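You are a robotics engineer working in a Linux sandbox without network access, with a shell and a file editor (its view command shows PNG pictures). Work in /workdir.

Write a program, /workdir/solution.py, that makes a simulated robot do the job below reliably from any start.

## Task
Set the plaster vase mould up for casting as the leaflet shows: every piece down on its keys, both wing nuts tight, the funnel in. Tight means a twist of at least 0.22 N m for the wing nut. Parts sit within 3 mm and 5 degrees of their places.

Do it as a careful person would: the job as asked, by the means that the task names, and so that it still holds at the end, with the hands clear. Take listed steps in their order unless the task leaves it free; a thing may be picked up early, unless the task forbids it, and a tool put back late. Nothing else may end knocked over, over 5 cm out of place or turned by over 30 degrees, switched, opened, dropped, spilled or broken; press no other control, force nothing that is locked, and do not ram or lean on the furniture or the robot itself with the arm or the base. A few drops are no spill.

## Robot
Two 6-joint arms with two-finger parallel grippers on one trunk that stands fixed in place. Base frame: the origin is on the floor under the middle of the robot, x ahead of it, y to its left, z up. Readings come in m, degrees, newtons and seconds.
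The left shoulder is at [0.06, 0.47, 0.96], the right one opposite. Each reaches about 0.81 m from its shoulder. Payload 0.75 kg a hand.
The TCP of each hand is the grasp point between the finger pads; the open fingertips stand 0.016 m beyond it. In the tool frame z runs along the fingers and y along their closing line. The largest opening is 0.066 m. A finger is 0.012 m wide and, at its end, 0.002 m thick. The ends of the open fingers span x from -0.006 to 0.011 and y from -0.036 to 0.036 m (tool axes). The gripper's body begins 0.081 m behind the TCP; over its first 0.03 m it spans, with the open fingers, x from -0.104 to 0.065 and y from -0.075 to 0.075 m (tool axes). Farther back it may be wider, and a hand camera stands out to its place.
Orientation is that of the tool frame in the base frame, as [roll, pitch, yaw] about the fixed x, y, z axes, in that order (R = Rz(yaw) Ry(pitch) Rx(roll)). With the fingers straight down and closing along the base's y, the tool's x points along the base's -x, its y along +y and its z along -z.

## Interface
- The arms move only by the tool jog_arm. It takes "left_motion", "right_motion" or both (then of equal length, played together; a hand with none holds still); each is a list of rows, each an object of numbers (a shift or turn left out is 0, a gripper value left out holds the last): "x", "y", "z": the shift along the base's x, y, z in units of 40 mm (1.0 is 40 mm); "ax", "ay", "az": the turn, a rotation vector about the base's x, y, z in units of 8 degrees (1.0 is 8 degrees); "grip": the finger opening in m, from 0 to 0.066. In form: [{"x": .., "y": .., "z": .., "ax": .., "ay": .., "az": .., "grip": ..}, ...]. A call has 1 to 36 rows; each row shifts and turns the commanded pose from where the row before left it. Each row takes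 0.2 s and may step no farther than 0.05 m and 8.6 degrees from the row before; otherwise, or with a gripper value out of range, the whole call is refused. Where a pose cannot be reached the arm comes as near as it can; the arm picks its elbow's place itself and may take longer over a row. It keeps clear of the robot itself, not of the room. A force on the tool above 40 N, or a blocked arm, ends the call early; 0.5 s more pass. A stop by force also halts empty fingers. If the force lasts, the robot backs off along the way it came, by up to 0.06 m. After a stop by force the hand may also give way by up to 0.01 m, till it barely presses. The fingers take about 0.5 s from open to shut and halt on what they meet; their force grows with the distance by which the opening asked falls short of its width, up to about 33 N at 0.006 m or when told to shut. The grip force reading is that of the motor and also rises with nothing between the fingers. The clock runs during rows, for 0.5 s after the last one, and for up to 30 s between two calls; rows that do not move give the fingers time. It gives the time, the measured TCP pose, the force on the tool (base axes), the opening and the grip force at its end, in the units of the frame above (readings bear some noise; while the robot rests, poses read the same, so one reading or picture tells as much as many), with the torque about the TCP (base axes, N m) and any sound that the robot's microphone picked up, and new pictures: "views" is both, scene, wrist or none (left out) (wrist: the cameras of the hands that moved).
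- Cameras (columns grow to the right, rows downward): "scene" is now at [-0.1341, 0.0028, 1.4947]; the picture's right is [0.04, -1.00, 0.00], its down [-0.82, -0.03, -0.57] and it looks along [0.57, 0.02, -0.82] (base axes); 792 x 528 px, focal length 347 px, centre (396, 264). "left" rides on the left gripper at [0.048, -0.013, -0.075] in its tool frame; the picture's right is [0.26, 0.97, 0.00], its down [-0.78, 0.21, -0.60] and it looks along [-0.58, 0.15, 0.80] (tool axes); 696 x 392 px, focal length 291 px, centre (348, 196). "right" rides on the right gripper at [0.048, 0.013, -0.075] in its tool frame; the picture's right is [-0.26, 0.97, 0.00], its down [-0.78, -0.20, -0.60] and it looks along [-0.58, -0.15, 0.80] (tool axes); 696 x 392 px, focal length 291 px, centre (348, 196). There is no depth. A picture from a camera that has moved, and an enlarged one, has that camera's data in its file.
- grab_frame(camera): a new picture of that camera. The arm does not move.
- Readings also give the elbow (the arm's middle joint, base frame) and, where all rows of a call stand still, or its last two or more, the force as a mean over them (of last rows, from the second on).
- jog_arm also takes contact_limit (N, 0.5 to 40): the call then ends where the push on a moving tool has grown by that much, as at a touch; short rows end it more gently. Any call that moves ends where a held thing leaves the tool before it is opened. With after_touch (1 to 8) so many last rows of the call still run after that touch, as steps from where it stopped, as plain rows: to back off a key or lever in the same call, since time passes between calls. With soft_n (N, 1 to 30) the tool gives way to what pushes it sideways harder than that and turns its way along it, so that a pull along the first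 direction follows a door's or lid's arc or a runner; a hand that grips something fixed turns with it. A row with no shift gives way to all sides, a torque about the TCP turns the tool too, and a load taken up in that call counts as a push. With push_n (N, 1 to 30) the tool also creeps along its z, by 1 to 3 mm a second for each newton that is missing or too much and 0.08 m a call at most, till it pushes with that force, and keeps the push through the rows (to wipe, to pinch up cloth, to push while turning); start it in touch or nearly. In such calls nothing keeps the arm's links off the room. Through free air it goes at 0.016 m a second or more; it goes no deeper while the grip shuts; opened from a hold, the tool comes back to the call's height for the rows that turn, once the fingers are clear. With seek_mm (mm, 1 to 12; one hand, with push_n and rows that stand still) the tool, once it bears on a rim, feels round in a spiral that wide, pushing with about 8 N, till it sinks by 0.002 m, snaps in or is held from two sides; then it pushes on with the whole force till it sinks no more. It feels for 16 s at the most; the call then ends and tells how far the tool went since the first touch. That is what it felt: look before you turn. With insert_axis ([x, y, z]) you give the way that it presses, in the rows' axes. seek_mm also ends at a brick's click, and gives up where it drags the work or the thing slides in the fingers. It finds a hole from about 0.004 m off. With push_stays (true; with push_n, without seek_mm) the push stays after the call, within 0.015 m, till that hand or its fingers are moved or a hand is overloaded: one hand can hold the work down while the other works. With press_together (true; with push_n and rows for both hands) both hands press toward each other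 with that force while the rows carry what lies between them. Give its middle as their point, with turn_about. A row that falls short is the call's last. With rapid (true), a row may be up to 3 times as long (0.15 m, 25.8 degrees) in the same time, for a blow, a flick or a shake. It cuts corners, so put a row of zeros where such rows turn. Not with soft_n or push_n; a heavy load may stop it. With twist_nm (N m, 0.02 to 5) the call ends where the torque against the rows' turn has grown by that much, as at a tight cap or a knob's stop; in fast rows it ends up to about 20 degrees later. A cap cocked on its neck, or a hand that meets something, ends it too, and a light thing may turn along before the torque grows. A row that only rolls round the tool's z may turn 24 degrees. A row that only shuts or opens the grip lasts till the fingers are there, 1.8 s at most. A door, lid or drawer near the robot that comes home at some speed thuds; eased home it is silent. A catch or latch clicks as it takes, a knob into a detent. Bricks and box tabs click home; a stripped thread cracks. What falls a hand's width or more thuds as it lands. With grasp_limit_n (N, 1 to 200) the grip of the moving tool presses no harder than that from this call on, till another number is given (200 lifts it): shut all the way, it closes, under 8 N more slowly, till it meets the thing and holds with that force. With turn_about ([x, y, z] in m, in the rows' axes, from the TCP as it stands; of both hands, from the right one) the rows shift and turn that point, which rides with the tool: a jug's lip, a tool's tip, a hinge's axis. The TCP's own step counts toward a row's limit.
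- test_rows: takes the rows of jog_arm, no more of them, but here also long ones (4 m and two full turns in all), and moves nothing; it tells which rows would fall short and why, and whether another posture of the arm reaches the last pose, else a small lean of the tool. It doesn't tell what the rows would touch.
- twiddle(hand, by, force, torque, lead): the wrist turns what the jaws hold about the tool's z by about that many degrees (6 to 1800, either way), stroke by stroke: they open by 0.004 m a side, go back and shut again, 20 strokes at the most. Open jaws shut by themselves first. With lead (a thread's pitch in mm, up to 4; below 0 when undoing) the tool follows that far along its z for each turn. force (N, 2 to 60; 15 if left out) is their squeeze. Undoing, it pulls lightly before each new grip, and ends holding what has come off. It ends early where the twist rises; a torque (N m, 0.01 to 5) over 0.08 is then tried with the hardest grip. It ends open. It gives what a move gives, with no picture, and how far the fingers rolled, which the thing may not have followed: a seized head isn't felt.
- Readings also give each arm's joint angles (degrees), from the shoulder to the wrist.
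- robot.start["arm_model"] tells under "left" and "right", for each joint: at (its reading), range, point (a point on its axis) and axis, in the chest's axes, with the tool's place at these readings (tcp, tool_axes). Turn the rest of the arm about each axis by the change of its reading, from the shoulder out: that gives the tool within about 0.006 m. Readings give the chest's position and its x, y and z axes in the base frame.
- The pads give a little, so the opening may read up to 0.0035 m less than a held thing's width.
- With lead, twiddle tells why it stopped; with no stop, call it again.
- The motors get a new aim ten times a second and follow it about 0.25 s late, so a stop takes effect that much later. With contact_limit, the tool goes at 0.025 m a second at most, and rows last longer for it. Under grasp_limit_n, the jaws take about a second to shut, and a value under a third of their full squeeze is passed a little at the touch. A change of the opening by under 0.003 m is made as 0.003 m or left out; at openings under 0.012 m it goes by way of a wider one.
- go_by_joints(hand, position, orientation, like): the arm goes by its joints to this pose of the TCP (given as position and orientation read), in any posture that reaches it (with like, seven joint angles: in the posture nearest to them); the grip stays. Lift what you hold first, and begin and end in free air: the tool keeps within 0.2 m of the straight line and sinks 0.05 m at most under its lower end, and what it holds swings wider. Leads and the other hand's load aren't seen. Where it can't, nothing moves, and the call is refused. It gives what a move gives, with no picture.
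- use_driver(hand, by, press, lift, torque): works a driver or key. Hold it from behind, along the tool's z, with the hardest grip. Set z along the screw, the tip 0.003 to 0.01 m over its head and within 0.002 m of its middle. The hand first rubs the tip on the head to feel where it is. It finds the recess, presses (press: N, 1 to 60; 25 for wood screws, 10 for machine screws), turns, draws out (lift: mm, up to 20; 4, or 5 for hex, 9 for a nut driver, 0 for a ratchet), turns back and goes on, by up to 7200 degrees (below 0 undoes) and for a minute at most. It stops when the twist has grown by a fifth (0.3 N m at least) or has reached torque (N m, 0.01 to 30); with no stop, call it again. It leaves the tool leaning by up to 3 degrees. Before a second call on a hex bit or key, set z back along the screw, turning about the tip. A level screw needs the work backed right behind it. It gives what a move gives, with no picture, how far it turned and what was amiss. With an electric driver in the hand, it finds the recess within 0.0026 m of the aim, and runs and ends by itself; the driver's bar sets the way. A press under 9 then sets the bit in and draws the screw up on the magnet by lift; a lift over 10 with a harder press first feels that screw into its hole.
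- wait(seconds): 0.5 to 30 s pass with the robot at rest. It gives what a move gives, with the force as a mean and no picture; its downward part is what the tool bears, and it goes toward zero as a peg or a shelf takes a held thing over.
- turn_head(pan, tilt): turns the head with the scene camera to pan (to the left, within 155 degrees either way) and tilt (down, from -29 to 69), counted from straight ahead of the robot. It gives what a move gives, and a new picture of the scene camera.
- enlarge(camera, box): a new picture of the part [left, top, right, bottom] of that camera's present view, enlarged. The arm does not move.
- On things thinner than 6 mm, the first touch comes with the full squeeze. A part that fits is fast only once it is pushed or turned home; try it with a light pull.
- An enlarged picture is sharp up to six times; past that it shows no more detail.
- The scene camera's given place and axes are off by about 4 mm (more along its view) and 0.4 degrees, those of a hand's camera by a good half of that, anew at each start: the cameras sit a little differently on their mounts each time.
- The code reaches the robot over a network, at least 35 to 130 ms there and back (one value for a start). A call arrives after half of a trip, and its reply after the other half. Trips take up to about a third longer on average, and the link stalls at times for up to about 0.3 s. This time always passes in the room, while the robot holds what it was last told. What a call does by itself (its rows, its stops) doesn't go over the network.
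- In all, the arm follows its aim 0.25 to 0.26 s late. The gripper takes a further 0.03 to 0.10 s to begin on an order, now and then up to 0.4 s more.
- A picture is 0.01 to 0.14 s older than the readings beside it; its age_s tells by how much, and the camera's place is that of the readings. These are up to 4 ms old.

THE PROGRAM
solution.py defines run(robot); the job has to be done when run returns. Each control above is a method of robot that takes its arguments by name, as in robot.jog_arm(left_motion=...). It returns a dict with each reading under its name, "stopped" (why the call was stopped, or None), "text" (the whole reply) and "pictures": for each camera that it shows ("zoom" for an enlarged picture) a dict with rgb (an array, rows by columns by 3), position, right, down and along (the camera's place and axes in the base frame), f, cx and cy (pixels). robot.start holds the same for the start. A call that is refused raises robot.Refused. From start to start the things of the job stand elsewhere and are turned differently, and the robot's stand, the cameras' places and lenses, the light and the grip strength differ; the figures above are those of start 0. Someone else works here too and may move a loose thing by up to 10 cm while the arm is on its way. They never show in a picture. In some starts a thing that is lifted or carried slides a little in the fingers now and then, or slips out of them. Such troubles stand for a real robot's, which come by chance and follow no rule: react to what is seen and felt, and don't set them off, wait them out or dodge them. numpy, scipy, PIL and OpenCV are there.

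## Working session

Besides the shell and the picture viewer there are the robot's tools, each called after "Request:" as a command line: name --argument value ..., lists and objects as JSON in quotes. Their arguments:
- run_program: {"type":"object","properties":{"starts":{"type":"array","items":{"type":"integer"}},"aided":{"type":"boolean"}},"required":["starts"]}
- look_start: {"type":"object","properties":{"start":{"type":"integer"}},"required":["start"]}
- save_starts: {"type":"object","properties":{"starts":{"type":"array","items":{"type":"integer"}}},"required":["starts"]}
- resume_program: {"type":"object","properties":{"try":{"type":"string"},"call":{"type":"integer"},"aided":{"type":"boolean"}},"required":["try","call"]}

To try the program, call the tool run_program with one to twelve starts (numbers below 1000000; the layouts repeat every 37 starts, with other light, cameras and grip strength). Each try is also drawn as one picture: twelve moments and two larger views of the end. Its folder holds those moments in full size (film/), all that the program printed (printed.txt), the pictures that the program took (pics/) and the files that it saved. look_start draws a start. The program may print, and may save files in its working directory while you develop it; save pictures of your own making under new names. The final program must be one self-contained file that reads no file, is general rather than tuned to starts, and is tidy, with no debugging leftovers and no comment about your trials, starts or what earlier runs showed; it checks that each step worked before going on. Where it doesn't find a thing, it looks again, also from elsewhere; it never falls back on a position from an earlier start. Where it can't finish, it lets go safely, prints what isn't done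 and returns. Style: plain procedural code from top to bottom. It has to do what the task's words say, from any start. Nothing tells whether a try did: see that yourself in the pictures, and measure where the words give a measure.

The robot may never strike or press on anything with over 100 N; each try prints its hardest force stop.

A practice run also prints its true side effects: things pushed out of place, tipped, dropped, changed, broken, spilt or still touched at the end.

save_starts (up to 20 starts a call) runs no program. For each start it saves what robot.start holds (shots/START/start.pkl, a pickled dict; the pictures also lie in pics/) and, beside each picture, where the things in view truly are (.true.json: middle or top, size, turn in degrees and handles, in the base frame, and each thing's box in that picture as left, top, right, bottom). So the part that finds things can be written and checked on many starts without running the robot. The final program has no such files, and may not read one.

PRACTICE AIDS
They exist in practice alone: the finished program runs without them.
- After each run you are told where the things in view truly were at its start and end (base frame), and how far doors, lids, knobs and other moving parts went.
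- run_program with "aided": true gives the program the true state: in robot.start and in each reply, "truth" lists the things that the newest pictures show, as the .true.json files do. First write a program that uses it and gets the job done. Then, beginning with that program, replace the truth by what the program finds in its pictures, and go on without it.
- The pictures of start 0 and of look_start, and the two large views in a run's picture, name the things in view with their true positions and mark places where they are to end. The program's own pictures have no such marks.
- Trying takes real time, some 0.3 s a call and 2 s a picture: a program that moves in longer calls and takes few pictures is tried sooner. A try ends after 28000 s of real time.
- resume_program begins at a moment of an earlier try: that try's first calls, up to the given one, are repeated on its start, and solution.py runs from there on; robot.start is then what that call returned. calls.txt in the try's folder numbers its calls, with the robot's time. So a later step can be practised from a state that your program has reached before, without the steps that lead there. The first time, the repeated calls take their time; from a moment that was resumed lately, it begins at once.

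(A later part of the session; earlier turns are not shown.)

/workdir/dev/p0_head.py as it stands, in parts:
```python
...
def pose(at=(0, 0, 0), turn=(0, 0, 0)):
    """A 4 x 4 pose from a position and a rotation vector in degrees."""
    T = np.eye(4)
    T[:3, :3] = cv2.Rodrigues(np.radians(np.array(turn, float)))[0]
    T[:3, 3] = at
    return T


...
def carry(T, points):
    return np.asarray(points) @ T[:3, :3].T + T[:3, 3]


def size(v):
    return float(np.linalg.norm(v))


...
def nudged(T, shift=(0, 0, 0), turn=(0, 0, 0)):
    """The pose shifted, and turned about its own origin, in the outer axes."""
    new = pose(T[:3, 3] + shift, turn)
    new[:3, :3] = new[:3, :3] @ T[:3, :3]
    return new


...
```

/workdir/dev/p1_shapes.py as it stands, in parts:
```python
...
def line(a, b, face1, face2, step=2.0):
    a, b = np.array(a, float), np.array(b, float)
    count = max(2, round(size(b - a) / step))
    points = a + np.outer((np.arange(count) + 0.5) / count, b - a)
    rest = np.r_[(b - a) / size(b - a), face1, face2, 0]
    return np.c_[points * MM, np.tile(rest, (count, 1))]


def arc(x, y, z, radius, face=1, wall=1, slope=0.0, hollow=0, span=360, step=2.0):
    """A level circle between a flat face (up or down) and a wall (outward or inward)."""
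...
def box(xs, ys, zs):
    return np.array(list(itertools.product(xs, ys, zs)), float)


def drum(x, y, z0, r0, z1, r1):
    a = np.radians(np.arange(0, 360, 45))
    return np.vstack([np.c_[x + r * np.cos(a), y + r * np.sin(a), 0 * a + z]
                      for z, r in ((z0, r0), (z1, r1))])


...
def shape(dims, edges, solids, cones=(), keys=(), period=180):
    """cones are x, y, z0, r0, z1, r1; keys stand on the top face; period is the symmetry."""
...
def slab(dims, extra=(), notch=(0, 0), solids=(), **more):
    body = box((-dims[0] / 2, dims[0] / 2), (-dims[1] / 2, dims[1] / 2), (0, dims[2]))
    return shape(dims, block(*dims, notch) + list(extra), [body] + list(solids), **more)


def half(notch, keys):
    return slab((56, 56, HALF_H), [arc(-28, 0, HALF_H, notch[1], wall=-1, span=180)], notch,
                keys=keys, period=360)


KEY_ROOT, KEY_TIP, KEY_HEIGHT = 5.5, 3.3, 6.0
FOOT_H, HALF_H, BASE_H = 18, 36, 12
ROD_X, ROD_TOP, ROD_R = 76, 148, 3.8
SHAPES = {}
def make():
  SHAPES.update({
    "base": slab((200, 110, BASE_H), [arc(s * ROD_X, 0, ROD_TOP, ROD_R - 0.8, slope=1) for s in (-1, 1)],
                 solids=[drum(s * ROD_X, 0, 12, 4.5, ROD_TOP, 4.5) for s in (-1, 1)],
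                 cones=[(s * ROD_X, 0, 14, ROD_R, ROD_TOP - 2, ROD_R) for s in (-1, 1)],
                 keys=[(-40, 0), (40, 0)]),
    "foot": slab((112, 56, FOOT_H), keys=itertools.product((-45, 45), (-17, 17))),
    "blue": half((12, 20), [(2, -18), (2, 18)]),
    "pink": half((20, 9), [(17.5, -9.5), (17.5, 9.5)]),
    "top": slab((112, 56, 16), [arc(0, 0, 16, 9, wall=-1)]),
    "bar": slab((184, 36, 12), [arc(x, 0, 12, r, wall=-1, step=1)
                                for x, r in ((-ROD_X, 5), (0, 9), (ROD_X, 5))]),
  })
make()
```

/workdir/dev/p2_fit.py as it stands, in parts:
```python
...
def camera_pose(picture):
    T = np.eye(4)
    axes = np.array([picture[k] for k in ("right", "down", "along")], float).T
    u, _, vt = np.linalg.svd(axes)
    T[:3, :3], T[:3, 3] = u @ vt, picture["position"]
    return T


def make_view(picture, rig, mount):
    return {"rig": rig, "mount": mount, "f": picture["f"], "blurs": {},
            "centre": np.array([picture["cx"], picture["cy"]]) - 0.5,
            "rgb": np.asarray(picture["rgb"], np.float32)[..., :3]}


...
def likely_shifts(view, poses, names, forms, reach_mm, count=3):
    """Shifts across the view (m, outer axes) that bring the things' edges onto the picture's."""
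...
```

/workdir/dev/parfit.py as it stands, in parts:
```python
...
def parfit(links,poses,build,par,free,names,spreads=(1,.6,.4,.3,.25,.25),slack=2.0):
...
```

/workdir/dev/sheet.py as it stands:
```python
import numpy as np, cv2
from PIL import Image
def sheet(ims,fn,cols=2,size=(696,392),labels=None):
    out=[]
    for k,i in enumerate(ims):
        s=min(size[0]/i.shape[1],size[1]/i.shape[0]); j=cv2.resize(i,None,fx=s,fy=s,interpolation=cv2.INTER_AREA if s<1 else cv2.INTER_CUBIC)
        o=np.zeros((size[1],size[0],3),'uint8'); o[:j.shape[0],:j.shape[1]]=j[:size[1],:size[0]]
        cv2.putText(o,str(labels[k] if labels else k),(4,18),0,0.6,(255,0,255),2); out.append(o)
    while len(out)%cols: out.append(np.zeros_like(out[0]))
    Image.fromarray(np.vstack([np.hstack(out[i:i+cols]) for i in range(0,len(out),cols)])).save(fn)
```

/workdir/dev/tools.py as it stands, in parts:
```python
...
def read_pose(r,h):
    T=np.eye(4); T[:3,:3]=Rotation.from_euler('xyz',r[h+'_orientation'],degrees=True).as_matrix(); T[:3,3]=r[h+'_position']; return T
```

View /tmp/a.png

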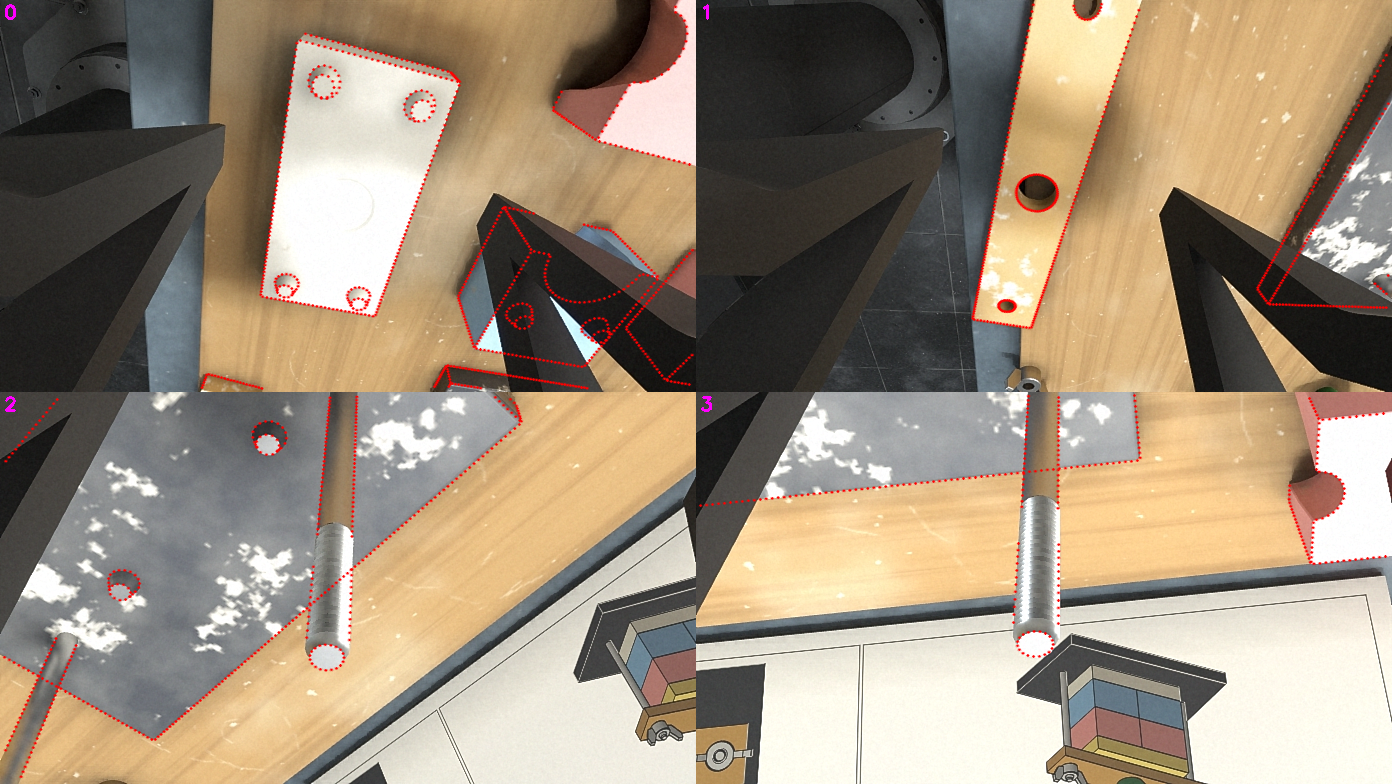

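```bash
cd /workdir; python3 - <<'E'
s=open('dev/p1_shapes.py').read()
i=s.index('def half(')
s=s[:i]+'''def half(notch, keys):
    return slab((56, 56, 36), [arc(-28, 0, 36, notch[1], wall=-1, span=180)], notch,
                keys=keys, period=360)


def wing_nut():
    edges = [arc(0, 0, HUB_TOP, 8.55, step=0.8), arc(0, 0, HUB_TOP, 4.4, wall=-1, step=0.5),
             arc(0, 0, 0, 9, face=-1, step=1.2)]
    solids = [drum(0, 0, 0, 8.8, HUB_TOP - 0.3, 8.8)]
    for s in (-1, 1):
        rim = [np.array([s * r, 0, z])
               for r, z in ((9, 2.3), (14, 3), (20, 14), (19, 19.9), (14, 19.9), (8.8, 11.4))]
        faces = [s * np.cross(b - a, Y) / size(b - a) * -1 for a, b in zip(rim, rim[1:])]
        for k, face in enumerate(faces):
            edges += [line(rim[k] + 1.9 * side, rim[k + 1] + 1.9 * side, face, side, 1.0)
                      for side in (Y, -Y)]
            if k:
                edges.append(line(rim[k] - 1.6 * Y, rim[k] + 1.6 * Y, faces[k - 1], face, 1.0))
        solids.append([p + 1.9 * side for p in rim for side in (Y, -Y)])
    return shape((40, 18, 20), edges, solids, [(0, 0, 0.5, 9, HUB_TOP - 0.5, 9)])


def funnel():
    edges = [arc(0, 0, 52, 25, step=1.5), arc(0, 0, 52, 23, wall=-1, slope=0.6, step=1.5),
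             arc(0, 0, 0, 6.8, face=-1, slope=-0.6, step=1.0)]
    return shape((50, 50, 52), edges,
                 [np.vstack([drum(0, 0, 21, 12, 42, 25), drum(0, 0, 43, 25, 51.7, 25)]),
                  drum(0, 0, 3, 8.7, 21, 8.7)],
                 [(0, 0, 3, 8.8, 20, 8.8), (0, 0, 22, 12.4, 42, 25), (0, 0, 42, 25, 52, 25)], period=1)


def gripper(opening):
    """The fingers' edges, and the bodies of fingers, rail, wrist and cameras, in the tool frame."""
    edges, solids = [], []
    for s in (-1, 1):
        mirror, out = np.array([1, s, 1]), np.array([0, opening / MM / 2, 0])
        a, b, c, d, e = ((np.array(p) + out) * mirror for p in FINGER_EDGES)
        edges += [line(a, (b[0], a[1], a[2]), -s * Y, Z, 0.5), line(a, c, -s * Y, -X), line(d, e, s * Y, X)]
        solids.append((np.vstack([box((-2, 10), (-0.5, 4), [16.5]), box((-27, 25), (5, 30), [-45]),
                                  box((-30, 30), (7, 32), [-68])]) + out) * mirror)
    solids += [box((-26, 26), (-77, 77), (-108, -78)), box((-40, 35), (-30, 30), (-230, -95)),
               np.vstack([box([-104], (-23, 23), [-94]), box([-60], (-23, 23), [-112]),
                          box((-115, -40), (-23, 23), [-135]), box([-115], (-23, 23), [-115])])]
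    return shape((0, 0, 0), edges, solids)


KEY_ROOT, KEY_TIP, KEY_HEIGHT = 5.45, 3.55, 5.6
ROD_X, ROD_TOP, HUB_TOP = 76, 148, 10.9
FINGER_EDGES = [(-0.6, -0.6, 15), (7.5, -0.6, 15), (-13.9, 3.1, -22), (8.7, 2.8, 15), (16.4, 17.9, -22)]
SHAPES = {
    "base": slab((200, 110, 12), [arc(x, 0, ROD_TOP, 3.05, slope=1, step=0.7) for x in (-ROD_X, ROD_X)],
                 solids=[drum(x, 0, 12, 3.7, ROD_TOP - 1, 3.7) for x in (-ROD_X, ROD_X)],
                 cones=[(x, 0, low, r, high, r) for x in (-ROD_X, ROD_X)
                        for low, high, r in ((14, 116, 3.7), (120, ROD_TOP - 2, 3.95))],
                 keys=[(-40, 0), (40, 0)]),
    "foot": slab((112, 56, 18), keys=itertools.product((-45, 45), (-17, 17))),
    "blue": half((12, 19.8), [(3, -18), (3, 18)]),
    "pink": half((20, 9.4), [(17, -9.5), (17, 9.5)]),
    "top": slab((112, 56, 16), [arc(0, 0, 16, 9.5, wall=-1, step=1)]),
    "bar": slab((184, 36, 12), [arc(x, 0, 12, r, wall=-1, step=1)
                                for x, r in ((-ROD_X, 4.9), (0, 9.5), (ROD_X, 4.9))]),
    "nut": wing_nut(),
    "funnel": funnel(),
    "board": slab((800, 320, 10), [arc(200, 0, 26, 15, step=1), arc(200, 0, 26, 8, wall=-1, step=1)],
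                  solids=[drum(200, 0, 10, 15, 25.7, 15)], cones=[(200, 0, 10, 15, 26, 15)], period=360),
}

'''
open('dev/p1_shapes.py','w').write(s)
E
cat > /tmp/t6.py <<'E'
exec(open('/workdir/dev/tools.py').read())
L=pickle.load(open('runs/005_start0/log.pkl','rb'))
poses=pickle.load(open('/tmp/poses1.pkl','rb'))
names=['base','foot','blue1','blue2','pink1','pink2','top','bar']
poses={n:poses[n] for n in names}
F={n:SHAPES[n.rstrip('12')] for n in names}; F['left']=gripper(.066)
st=pickle.load(open('/workdir/shots/0/start.pkl','rb'))
pic=st['pictures']['left']; M0=inv(read_pose(st,'left'))@camera_pose(pic)
G=gripper(.066); G['solids']=[]
q={'g':np.eye(4),'cam':M0.copy()}; v=make_view(pic,'cam',np.eye(4))
q['cam']=nudged(M0,-likely_shifts(v,q,['g'],{'g':G},5,1)[0]); print(fit([(v,'g')],q,{'g':G},{'cam':(M0,[2,2,2,.2,.2,.2])})); M=q['cam']; print(gap(M,M0))
on=False; D=[]
for l in L:
    if l[0]=='mark': on=l[1] in('roll','steps'); print(l[1])
    if l[0]=='go': cmd=l
    if on and l[0]=='pic':
        R=read_pose(l[3],'left'); v=make_view(l[2],'left',M); guess=nudged(R,(0,-.003,0),(3,-1.2,-1)); best=None
        poses['left']=guess
        for sh in likely_shifts(v,poses,names,F,20):
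            q=dict(poses); q['left']=nudged(guess,-sh); s=fit([(v,n) for n in names],q,F,{'left':(guess,[8,8,8,3,3,3])},(3,2,1.5,1,.7,.5,.3)); s=sum(a*b for a,b in s)/sum(b for a,b in s)
            if best is None or s>best[0]: best=(s,q['left'])
        a,b=gap(best[1],R); print(round(best[0],2),(cmd[2]*1000).round(0),(R[:3,3]*1000).round(1),(a*1000).round(1),b.round(2),np.array(l[3]['left_joint angles'])[[0,1,3,4,5,6]]); D.append((l[3],best[1]))
pickle.dump(D,open('/tmp/D.pkl','wb'))
E
python3 /tmp/t6.py
```

```text
[(0.9821428571428571, 112)]
(array([-0.0011, -0.0008,  0.0019]), array([ 0.0949,  0.0257, -0.0968]))
left
roll
0.9 [430. 270. 900.] [429.1 268.5 896.1] [1.8 0.3 1.3] [ 3.46 -1.71 -0.97] [ 28.2  19.9  95.    1.   67.9 -92.1]
0.95 [430. 270. 900.] [428.5 269.1 895.7] [1.7 0.3 1.4] [ 3.58 -1.55 -0.95] [ 28.   19.5  95.6   1.4  67.2 -63.2]
0.96 [430. 270. 900.] [429.4 269.3 896.3] [ 1.2 -0.4  0.6] [ 3.57 -1.7  -0.94] [ 28.   19.   96.4   1.3  66.1 -33.1]
0.96 [430. 270. 900.] [430.  270.3 895.6] [ 1.5 -0.5  1.3] [ 3.34 -1.56 -0.86] [28.  18.7 96.9  0.9 65.3 -2.9]
0.94 [430. 270. 900.] [429.8 270.8 895.7] [ 1.6 -0.3  0.8] [ 3.23 -1.76 -1.04] [28.1 18.7 96.9  0.5 65.3 27.4]
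0.94 [430. 270. 900.] [429.  271.1 895.6] [ 1.6 -0.8  0.8] [ 3.23 -1.87 -1.  ] [28.4 18.5 97.3 -0.1 65.  58.2]
0.96 [430. 270. 900.] [427.9 272.1 896. ] [ 2.2 -0.4  1.3] [ 2.96 -1.94 -0.96] [28.6 18.4 97.3 -0.8 65.3 89.1]
0.84 [430. 270. 900.] [426.6 271.9 896.8] [ 2.3 -0.2  1.2] [ 2.88 -2.05 -0.99] [ 28.9  18.4  97.2  -1.2  65.8 119.1]
0.93 [430. 270. 900.] [427.  272.3 898.2] [2.  0.4 1.6] [ 2.89 -2.17 -1.07] [ 28.9  18.4  96.8  -1.4  66.4 149.3]
0.91 [430. 270. 900.] [430.2 270.1 899.5] [1.6 0.1 1.4] [ 2.9  -2.14 -0.95] [ 28.9  18.4  96.6  -1.2  65.8 119.6]
0.95 [430. 270. 900.] [429.2 268.5 899.1] [1.9 0.  1.6] [ 2.9  -1.92 -1.03] [28.9 18.4 96.6 -0.7 65.7 89.2]
0.94 [430. 270. 900.] [428.2 269.1 895.9] [ 1.9 -0.6  0.9] [ 3.16 -1.93 -1.11] [28.8 18.4 97.4 -0.5 64.8 58.8]
0.93 [430. 270. 900.] [427.7 269.4 896. ] [ 1.7 -0.4  0.9] [ 3.2  -1.8  -1.07] [28.6 18.3 97.4  0.  64.9 28.4]
0.96 [430. 270. 900.] [427.5 270.1 896.2] [ 1.6 -0.4  1.3] [ 3.32 -1.59 -1.05] [28.2 18.3 97.4  0.7 65.1 -2.1]
0.96 [430. 270. 900.] [426.1 270.  897. ] [ 1.5 -0.3  0.9] [ 3.5  -1.7  -0.99] [ 28.2  18.3  97.2   0.9  65.7 -32.2]
0.96 [430. 270. 900.] [427.1 270.3 900.2] [1.7 0.3 1.4] [ 3.47 -1.52 -1.03] [ 28.   18.3  96.6   1.3  66.6 -62.5]
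steps
0.93 [441. 270. 860.] [439.4 269.3 865.4] [ 1.2 -0.7  1.1] [ 3.45 -1.5  -1.2 ] [ 27.4  23.   96.6   1.3  61.5 -63.4]
0.92 [442. 270. 860.] [439.3 269.3 864.2] [ 1.2 -0.4  0.8] [ 3.42 -1.46 -1.26] [ 27.3  23.2  96.6   1.3  61.5 -63.5]
0.92 [443. 270. 860.] [439.2 269.4 862.3] [ 1.2 -0.4  1.2] [ 3.4  -1.39 -1.26] [ 27.3  23.4  96.6   1.3  61.4 -63.5]
0.92 [444. 270. 860.] [439.6 269.7 862. ] [ 1.2 -0.4  1.2] [ 3.41 -1.44 -1.28] [ 27.3  23.4  96.5   1.3  61.5 -63.5]
0.91 [446. 270. 860.] [441.7 269.9 861.9] [ 1.3 -0.4  1.1] [ 3.46 -1.46 -1.27] [ 27.1  23.7  96.1   1.3  61.5 -63.7]
0.89 [448. 270. 860.] [443.6 270.3 862.1] [ 1.  -0.4  0.9] [ 3.47 -1.46 -1.25] [ 27.   23.9  95.7   1.3  61.7 -63.8]
0.89 [447. 270. 860.] [443.8 270.2 862.2] [ 1.  -0.4  0.9] [ 3.47 -1.47 -1.24] [ 27.   24.   95.7   1.3  61.7 -63.8]
0.89 [446. 270. 860.] [443.9 270.2 862.2] [ 1.  -0.4  0.9] [ 3.47 -1.48 -1.24] [ 27.   24.   95.7   1.3  61.7 -63.8]
0.89 [445. 270. 860.] [444.  270.2 862.3] [ 1.  -0.4  0.8] [ 3.47 -1.47 -1.24] [ 27.   24.   95.6   1.3  61.7 -63.8]
0.89 [444. 270. 860.] [443.9 270.2 862.2] [ 1.  -0.4  0.9] [ 3.48 -1.47 -1.22] [ 27.   24.   95.6   1.3  61.7 -63.8]
0.89 [442. 270. 860.] [442.2 271.2 860.5] [ 1.1 -0.5  1. ] [ 3.4  -1.41 -1.28] [ 27.   24.   96.    1.3  61.6 -63.7]
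0.91 [440. 270. 860.] [439.6 270.9 858.6] [ 1.2 -0.4  0.8] [ 3.4  -1.38 -1.3 ] [ 27.1  24.   96.5   1.3  61.4 -63.5]
0.9 [440. 271. 860.] [439.4 270.9 858.5] [ 1.3 -0.4  0.9] [ 3.41 -1.37 -1.3 ] [ 27.2  23.9  96.5   1.3  61.4 -63.5]
0.91 [440. 272. 860.] [438.7 271.4 857.7] [ 1.2 -0.5  1.1] [ 3.46 -1.39 -1.31] [ 27.2  23.9  96.7   1.3  61.3 -63.5]
0.92 [440. 273. 860.] [438.1 271.5 857. ] [ 1.1 -0.2  1.1] [ 3.39 -1.44 -1.32] [ 27.2  23.9  96.9   1.3  61.2 -63.6]
0.93 [440. 274. 860.] [437.2 272.3 856.3] [ 1.2 -0.4  1.2] [ 3.44 -1.43 -1.26] [ 27.1  23.9  97.1   1.3  61.2 -63.7]
0.93 [440. 276. 860.] [437.3 274.4 855.7] [ 1.1 -0.2  1.1] [ 3.4  -1.39 -1.34] [ 26.9  23.9  97.3   1.3  61.1 -64. ]
0.93 [440. 278. 860.] [437.  277.  855.2] [ 1.1 -0.2  1.1] [ 3.41 -1.34 -1.36] [ 26.6  23.7  97.6   1.3  60.9 -64.3]
0.93 [440. 277. 860.] [437.  277.3 855.2] [ 1.1 -0.3  1.2] [ 3.39 -1.36 -1.33] [ 26.5  23.7  97.7   1.3  60.9 -64.3]
0.93 [440. 276. 860.] [437.1 277.3 855.4] [ 1.1 -0.3  1.2] [ 3.49 -1.38 -1.33] [ 26.5  23.6  97.7   1.3  60.9 -64.2]
0.94 [440. 275. 860.] [437.2 277.2 855.6] [ 1.1 -0.3  1.2] [ 3.48 -1.41 -1.37] [ 26.5  23.6  97.7   1.3  60.9 -64.2]
0.93 [440. 274. 860.] [436.8 276.4 855.9] [ 1.2 -0.4  1.1] [ 3.47 -1.35 -1.33] [ 26.7  23.6  97.7   1.3  60.9 -64. ]
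0.93 [440. 272. 860.] [436.5 275.6 856.2] [ 1.3 -0.4  1.1] [ 3.46 -1.39 -1.31] [ 26.8  23.6  97.6   1.3  60.9 -63.9]
0.95 [440. 270. 860.] [436.1 273.4 856.8] [ 1.4 -0.3  1.1] [ 3.42 -1.4  -1.3 ] [ 27.   23.6  97.5   1.3  60.9 -63.6]
0.95 [440. 270. 861.] [436.  272.9 857.2] [ 1.4 -0.4  1.1] [ 3.42 -1.41 -1.29] [ 27.1  23.6  97.4   1.3  61.  -63.6]
0.95 [440. 270. 862.] [435.7 273.2 857.7] [ 1.3 -0.5  1. ] [ 3.42 -1.36 -1.3 ] [ 27.1  23.6  97.4   1.3  61.3 -63.6]
0.94 [440. 270. 863.] [435.9 273.  858. ] [ 1.3 -0.4  1. ] [ 3.49 -1.4  -1.31] [ 27.1  23.5  97.3   1.3  61.3 -63.6]
0.94 [440. 270. 864.] [435.6 273.2 858.4] [ 1.4 -0.5  1.2] [ 3.47 -1.45 -1.31] [ 27.1  23.5  97.2   1.3  61.6 -63.6]
0.93 [440. 270. 866.] [436.  272.9 859.7] [ 1.3 -0.3  1.1] [ 3.41 -1.36 -1.27] [ 27.1  23.5  97.    1.3  61.9 -63.5]
0.95 [440. 270. 868.] [435.5 272.9 860.3] [ 1.3 -0.1  1.3] [ 3.52 -1.4  -1.26] [ 27.1  23.5  96.9   1.3  62.3 -63.5]
0.96 [440. 270. 867.] [435.7 272.8 860.6] [ 1.4 -0.2  1.3] [ 3.49 -1.44 -1.26] [ 27.1  23.5  96.8   1.3  62.3 -63.5]
0.95 [440. 270. 866.] [435.9 272.7 860.9] [ 1.4 -0.2  1.3] [ 3.46 -1.4  -1.26] [ 27.1  23.4  96.8   1.3  62.3 -63.5]
0.94 [440. 270. 865.] [436.3 272.5 861. ] [ 1.3 -0.3  1.3] [ 3.5  -1.41 -1.26] [ 27.2  23.4  96.8   1.3  62.2 -63.5]
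0.95 [440. 270. 864.] [436.6 272.2 861.1] [ 1.4 -0.2  1.3] [ 3.45 -1.42 -1.26] [ 27.2  23.4  96.8   1.3  62.1 -63.5]
0.93 [440. 270. 862.] [437.8 271.8 861.5] [ 1.3 -0.4  0.9] [ 3.47 -1.43 -1.26] [ 27.2  23.4  96.8   1.3  61.7 -63.5]
0.93 [440. 270. 860.] [438.7 271.2 861.1] [ 1.2 -0.3  1.2] [ 3.42 -1.39 -1.26] [ 27.2  23.4  96.8   1.3  61.4 -63.5]
```

```bash
cd /workdir; cat > dev/p3_arm.py <<'E'

# ---------------------------------------------------------------- the arms' kinematics

JOINTS = [0, 1, 3, 4, 5, 6]


def read_pose(reply, hand):
    T = pose(reply[hand + "_position"])
    T[:3, :3] = Rotation.from_euler("xyz", reply[hand + "_orientation"], degrees=True).as_matrix()
    return T


def arm_chain(start, hand):
    """Joint axes, link lengths and the like, from the robot's own arm model."""
    model, chest = start["arm_model"][hand], np.array(start["chest position"])
    points = np.array(model["point"])[JOINTS] + chest
    tool = read_pose(start, hand)
    tool[:3, 3] = model["tcp"] + chest
    return {"points": points, "axes": np.array(model["axis"])[JOINTS], "tool": tool,
            "at": np.array(model["at"])[JOINTS], "range": np.array(model["range"])[JOINTS],
            "shoulder": points[1], "hand": size(tool[:3, 3] - points[4]),
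            "reach": size(points[2] - points[1]) + size(points[4] - points[2])}


def forward(chain, angles):
    """The tool's pose at these joint angles, and its shift (m) and turn for a degree of each."""
    T, axes, points = np.eye(4), [], []
    for point, axis, change in zip(chain["points"], chain["axes"], angles - chain["at"]):
        axes.append(T[:3, :3] @ axis)
        points.append(carry(T, point))
        T = T @ pose(point, axis * change) @ pose(-point)
    T = T @ chain["tool"]
    return T, np.c_[np.radians(np.cross(axes, T[:3, 3] - np.array(points))), axes].T


def solve_joints(chain, goal, angles):
    for _ in range(12):
        T, J = forward(chain, angles)
        step = np.linalg.lstsq(J, np.concatenate(gap(goal, T)), rcond=1e-7)[0]
        angles = angles + step * min(1.0, 20 / (np.abs(step).max() + 1e-9))
        if np.abs(step).max() < 1e-3:
            break
    return angles

E
cat > /tmp/t7.py <<'E'
exec(open('/workdir/dev/tools.py').read())
np.set_printoptions(precision=2)
L=pickle.load(open('runs/005_start0/log.pkl','rb'))
st=pickle.load(open('/workdir/shots/0/start.pkl','rb'))
ch={h:arm_chain(st,h) for h in('left','right')}
prev={}
k=0
for l in L:
    if l[0]=='go':
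        h=l[1]; r=l[4]; C=pose(l[2]); C[:3,:3]=l[3]; q=np.array(r[h+'_joint angles'])[JOINTS]
        qr=solve_joints(ch[h],read_pose(r,h),q); qc=solve_joints(ch[h],C,q)
        k+=1
        if h in prev and (k%3==0 or k>48): print(h[0],'lag',qc-qr,'moved',qr-prev[h],'ik-read',np.abs(qr-q).max().round(2))
        prev[h]=qr
E
python3 /tmp/t7.py
```

```text
r lag [-0.12 -0.26 -0.39  0.83  0.03 -0.99] moved [  0.06   0.13   1.84   0.02  -1.4  -42.13] ik-read 0.17
r lag [ 0.21 -0.12 -0.24 -1.22 -1.42  0.79] moved [ -0.87  -0.06  -1.03   0.2    1.79 -47.86] ik-read 0.08
r lag [ 21.35  10.09 -15.92  -8.58   8.36  68.47] moved [ 1.81 -0.05  0.1  -0.84 -0.44  5.31] ik-read 0.06
r lag [16.4   3.36 -5.98 -7.91  3.52 61.45] moved [  6.45  16.37 -10.97  -3.71 -12.82   7.57] ik-read 0.17
r lag [19.2   0.11 -1.11 -4.83  0.26 61.74] moved [  1.18 -25.37  27.97   0.28   3.57  21.33] ik-read 0.1
r lag [ 24.16 -11.54  11.86  -3.7   -3.15  66.11] moved [-23.82 -26.01   9.71   3.28  14.    54.55] ik-read 0.1
l lag [ 0.28  0.09  0.03 -1.45 -1.43  0.64] moved [ -6.83  16.56 -30.12   0.2   14.25 -66.09] ik-read 0.1
l lag [ 0.26 -1.23  1.25 -1.36 -1.66  0.67] moved [ -18.01   -4.38    8.73    1.62   -2.58 -108.35] ik-read 0.06
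l lag [ 0.46  0.26 -0.21 -1.33 -0.85  0.65] moved [  35.62   10.09  -14.2     2.18    5.05 -125.11] ik-read 0.05
l lag [ 0.4  -0.41  0.65 -0.99 -1.15  0.38] moved [-17.24   2.46  -5.21   0.83   3.07 -76.9 ] ik-read 0.1
l lag [ 0.2  -2.    2.25 -0.99 -3.08  0.42] moved [ -10.8   -17.7    40.38    1.09  -19.79 -150.81] ik-read 0.12
l lag [ 0.45 -0.83  0.35 -0.95 -0.36  1.24] moved [ 0.02 -0.27  0.56 -0.38 -0.85 30.17] ik-read 0.1
l lag [-0.23 -0.48 -0.1   0.8  -0.5  -0.77] moved [ 0.25 -0.09  0.06 -0.68  0.33 30.95] ik-read 0.07
l lag [-0.51 -0.57  0.77  1.23 -1.06 -1.22] moved [ -0.02   0.05  -0.36   0.18  -0.52 -29.79] ik-read 0.16
l lag [-0.23 -0.37 -0.27  0.03  0.06 -0.14] moved [ -0.21  -0.07   0.09   0.46   0.05 -30.41] ik-read 0.09
l lag [ 0.42 -0.36  0.58 -1.31 -1.62  0.86] moved [ -0.25  -0.03  -0.62   0.31   0.8  -30.28] ik-read 0.04
l lag [ 0.39  0.08  1.04 -1.39 -2.19  1.17] moved [-0.66  4.68 -0.05  0.08 -4.97 -1.  ] ik-read 0.11
l lag [ 0.3   0.05  0.82 -1.34 -2.07  1.06] moved [ 0.03  0.17 -0.02 -0.05 -0.02  0.05] ik-read 0.12
l lag [ 0.22 -0.04  0.55 -1.29 -1.85  0.96] moved [ 0.01  0.23  0.03 -0.05 -0.13  0.03] ik-read 0.12
l lag [ 0.24 -0.01  0.44 -1.34 -1.85  1.  ] moved [-0.08  0.12 -0.12  0.05  0.1  -0.1 ] ik-read 0.12
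l lag [ 0.29  0.05  0.3  -1.38 -1.65  1.07] moved [-0.17  0.22 -0.35  0.04 -0.   -0.19] ik-read 0.06
l lag [ 0.33  0.12  0.25 -1.38 -1.66  1.1 ] moved [-0.16  0.23 -0.43 -0.01  0.2  -0.15] ik-read 0.08
l lag [ 0.39 -0.06  0.56 -1.38 -1.8   1.16] moved [-0.    0.03 -0.07 -0.    0.04  0.  ] ik-read 0.15
l lag [ 0.46 -0.22  0.82 -1.38 -1.91  1.23] moved [-0.01  0.01 -0.02 -0.    0.01 -0.01] ik-read 0.18
l lag [ 0.52 -0.36  1.1  -1.38 -2.03  1.3 ] moved [-0.01  0.01 -0.03 -0.    0.03 -0.01] ik-read 0.14
l lag [ 0.58 -0.5   1.31 -1.38 -2.1   1.35] moved [ 0.01 -0.01  0.03  0.   -0.03  0.01] ik-read 0.12
l lag [ 0.68 -0.78  1.39 -1.28 -2.17  1.31] moved [ 0.02 -0.01  0.39 -0.09 -0.12  0.17] ik-read 0.1
l lag [ 0.61 -1.02  1.37 -1.29 -2.13  1.25] moved [ 0.19 -0.05  0.5   0.01 -0.24  0.18] ik-read 0.08
l lag [ 0.48 -1.08  1.44 -1.29 -2.14  1.12] moved [ 0.01 -0.02  0.05  0.   -0.04  0.01] ik-read 0.04
l lag [ 0.4  -1.14  1.36 -1.35 -2.1   1.07] moved [-0.04 -0.01  0.2   0.05 -0.1  -0.07] ik-read 0.07
l lag [ 0.24 -1.27  1.42 -1.29 -2.16  0.98] moved [ 0.05  0.05  0.07 -0.05  0.01 -0.03] ik-read 0.16
l lag [ 0.18 -1.27  1.27 -1.34 -2.09  1.05] moved [-0.06 -0.07  0.27  0.05 -0.11 -0.19] ik-read 0.08
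l lag [ 0.17 -1.41  1.36 -1.29 -2.19  0.91] moved [-0.23 -0.01  0.15 -0.06 -0.   -0.11] ik-read 0.14
l lag [ 0.22 -1.38  1.19 -1.28 -2.05  0.96] moved [-0.29 -0.18  0.42 -0.01 -0.23 -0.29] ik-read 0.15
l lag [ 0.38 -1.28  1.03 -1.27 -1.99  1.12] moved [-0.04 -0.02  0.04 -0.   -0.01 -0.04] ik-read 0.12
l lag [ 0.54 -1.18  0.9  -1.37 -1.92  1.34] moved [-0.05 -0.03  0.01  0.1  -0.02 -0.1 ] ik-read 0.08
l lag [ 0.66 -1.11  0.83 -1.38 -1.92  1.36] moved [ 0.    0.   -0.05  0.    0.04  0.1 ] ik-read 0.12
l lag [ 0.64 -0.95  0.64 -1.33 -1.79  1.31] moved [ 0.14 -0.08  0.07 -0.04 -0.08  0.16] ik-read 0.06
l lag [ 0.76 -0.79  0.44 -1.34 -1.75  1.44] moved [ 0.11 -0.01 -0.04  0.    0.05  0.11] ik-read 0.08
l lag [ 0.7  -0.64  0.31 -1.3  -1.69  1.35] moved [ 0.31 -0.01 -0.13 -0.04  0.04  0.33] ik-read 0.12
l lag [ 0.63 -0.71  0.31 -1.3  -1.6   1.28] moved [ 0.07 -0.02 -0.06  0.    0.08  0.07] ik-read 0.1
l lag [ 0.63 -0.77  0.3  -1.25 -1.66  1.25] moved [ 0.   -0.04 -0.05 -0.05  0.22  0.03] ik-read 0.12
l lag [ 0.66 -0.86  0.28 -1.35 -1.52  1.33] moved [-0.03 -0.01 -0.05  0.1   0.02 -0.08] ik-read 0.04
l lag [ 0.66 -0.98  0.35 -1.35 -1.69  1.33] moved [-0.01  0.03 -0.14 -0.    0.33  0.  ] ik-read 0.06
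l lag [ 0.61 -1.15  0.48 -1.24 -1.69  1.22] moved [ 0.05 -0.02 -0.26 -0.1   0.32  0.11] ik-read 0.09
l lag [ 0.62 -1.31  0.43 -1.34 -1.66  1.27] moved [-0.01 -0.03 -0.08  0.1   0.29 -0.06] ik-read 0.06
l lag [ 0.62 -1.23  0.57 -1.34 -1.89  1.27] moved [-0.    0.01 -0.08 -0.    0.07  0.  ] ik-read 0.05
l lag [ 0.6  -1.09  0.64 -1.29 -2.    1.23] moved [ 0.02 -0.04  0.   -0.05 -0.05  0.04] ik-read 0.07
l lag [ 0.62 -0.98  0.7  -1.34 -2.04  1.28] moved [-0.02 -0.01 -0.    0.05 -0.12 -0.05] ik-read 0.05
l lag [ 0.58 -0.89  0.8  -1.29 -2.14  1.21] moved [ 0.04  0.   -0.03 -0.05 -0.06  0.06] ik-read 0.07
l lag [ 0.63 -0.66  0.96 -1.34 -2.17  1.29] moved [-0.04 -0.04 -0.03  0.05 -0.29 -0.07] ik-read 0.12
l lag [ 0.59 -0.5   1.06 -1.29 -2.11  1.23] moved [ 0.04  0.03  0.03 -0.05 -0.37  0.06] ik-read 0.07
```

```bash
cd /workdir; sed -n 6,12p runs/005_start0/printed.txt | cut -c1-400; python3 - <<'E'
import pickle
L=pickle.load(open('runs/005_start0/log.pkl','rb'))
g=[l for l in L if l[0]=='go']
print(g[8][4]['text']); print(g[8][4].keys())
E
```

```text
right [ 0.3387 -0.1208  0.82  ] [0.333, -0.1249, 0.8182] [178.0, -0.4, -80.1] [51.2, 29.9, 0.0, 95.3, 1.2, 56.7, -49.4] None [-2.4, -1.7, -0.7] 0.066 0.0
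right [ 0.345 -0.117  0.82 ] [0.3407, -0.1205, 0.8205] [178.2, 0.6, -37.4] [51.0, 30.9, 0.0, 92.8, 0.6, 58.1, -91.9] None [0.5, -0.3, 1.0] 0.066 0.0
right [ 0.2347 -0.2468  0.805 ] [0.2332, -0.2492, 0.8069] [178.9, 4.2, -126.8] [51.0, 6.6, 0.0, 138.3, 2.4, 31.1, -4.3] None [3.4, 1.9, -1.9] 0.066 0.0
right [ 0.1696 -0.1405  0.805 ] [0.2279, -0.2441, 0.8069] [179.0, 4.5, -129.6] [52.8, 6.5, 0.0, 138.4, 1.6, 30.7, 1.0] None [2.0, 1.1, -1.3] 0.066 0.2
right [ 0.2012 -0.0087  0.805 ] [0.2581, -0.1144, 0.807] [179.8, 4.9, -176.7] [62.9, 24.1, 0.0, 108.6, -5.8, 44.7, 63.5] None [-1.5, -4.0, 0.8] 0.066 0.0
right [ 0.36 -0.2   0.9 ] [0.4154, -0.3031, 0.8977] [175.7, 0.2, -139.8] [23.0, 14.1, 0.0, 103.7, 4.7, 63.4, -19.4] None [-2.3, -0.7, -1.2] 0.066 0.1
right [ 0.418 -0.129  0.826] [0.4733, -0.2333, 0.8259] [-179.5, 6.3, -139.3] [29.5, 30.4, 0.0, 92.8, 1.0, 50.5, -11.9] None [-3.4, -2.6, -0.2] 0.066 0.1
time_s: 18.3
left_position: [0.3009, 0.4206, 1.0034]
left_orientation: [-179.4, -0.2, -179.9]
left_ft_force: [2.2, -0.3, 0.4]
left_moment: [0.0, -0.06, -0.05]
left_width: 0.066
left_grasp_force: 0.1
left_joint angles: [11.1, -20.3, 0.0, 121.5, 0.7, 78.9, 11.0]
left_elbow: [0.013, 0.4791, 1.2619]
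right_position: [0.2279, -0.2441, 0.8069]
right_orientation: [179.0, 4.5, -129.6]
right_ft_force: [2.0, 1.1, -1.3]
right_moment: [-0.06, 0.07, -0.02]
right_width: 0.066
right_grasp_force: 0.2
right_joint angles: [52.8, 6.5, 0.0, 138.4, 1.6, 30.7, 1.0]
right_elbow: [0.116, -0.3958, 1.2512]
right hand out of reach, approached as far as the arm can: row 1 (row 1: the arm would meet the robot's body; short by 0.013 m and 4.0 degrees)
right joints allow a turn about the tool's z of: [90.0, 0.0]
chest position: [0.0, 0.0001, 0.96]
chest axes: [[1.0, 0.0, 0.0], [0.0, 1.0, 0.0], [0.0, 0.0, 1.0]]
head pan, tilt: [2.2, 54.9]
dict_keys(['stopped', 'text', 'time_s', 'left_position', 'left_orientation', 'left_ft_force', 'left_moment', 'left_width', 'left_grasp_force', 'left_joint angles', 'left_elbow', 'right_position', 'right_orientation', 'right_ft_force', 'right_moment', 'right_width', 'right_grasp_force', 'right_joint angles', 'right_elbow', 'right hand out of reach, approached as far as the arm can', "right joints allow a turn about the tool's z of", 'chest position', 'chest axes', 'head pan, tilt', 'truth'])
```

```bash
cd /workdir; ls -la . dev runs; wc -l dev/*.py
```

```text
.:
total 40
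drwxr-xr-x  7 agent agent 4096 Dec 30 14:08 .
drwxr-xr-x 22 root  root  4096 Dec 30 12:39 ..
drwxr-xr-x  2 agent agent 4096 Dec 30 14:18 dev
drwxr-xr-x  2 agent agent 4096 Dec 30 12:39 pics
drwxr-xr-x  6 agent agent 4096 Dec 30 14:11 runs
drwxr-xr-x 14 agent agent 4096 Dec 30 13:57 shots
-rw-r--r--  1 agent agent 4099 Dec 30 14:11 solution.py
drwxr-xr-x  3 agent agent 4096 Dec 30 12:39 start0

dev:
total 52
drwxr-xr-x 2 agent agent  4096 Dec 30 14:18 .
drwxr-xr-x 7 agent agent  4096 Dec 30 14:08 ..
-rw-r--r-- 1 agent agent  2575 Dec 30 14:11 basic.py
-rw-r--r-- 1 agent agent  1660 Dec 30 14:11 p0_head.py
-rw-r--r-- 1 agent agent  6805 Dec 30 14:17 p1_shapes.py
-rw-r--r-- 1 agent agent 10537 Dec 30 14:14 p2_fit.py
-rw-r--r-- 1 agent agent  1785 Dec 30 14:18 p3_arm.py
-rw-r--r-- 1 agent agent  2110 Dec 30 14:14 parfit.py
-rw-r--r-- 1 agent agent   636 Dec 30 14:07 sheet.py
-rw-r--r-- 1 agent agent  1545 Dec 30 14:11 tools.py

runs:
total 24
drwxr-xr-x 6 agent agent 4096 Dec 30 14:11 .
drwxr-xr-x 7 agent agent 4096 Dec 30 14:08 ..
drwxr-xr-x 4 agent agent 4096 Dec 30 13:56 001_start0
drwxr-xr-x 4 agent agent 4096 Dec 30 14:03 003_start0
drwxr-xr-x 4 agent agent 4096 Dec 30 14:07 004_start0
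drwxr-xr-x 4 agent agent 4096 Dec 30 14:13 005_start0
   43 dev/basic.py
   69 dev/p0_head.py
  134 dev/p1_shapes.py
  217 dev/p2_fit.py
   44 dev/p3_arm.py
   31 dev/parfit.py
   10 dev/sheet.py
   28 dev/tools.py
  576 total
```

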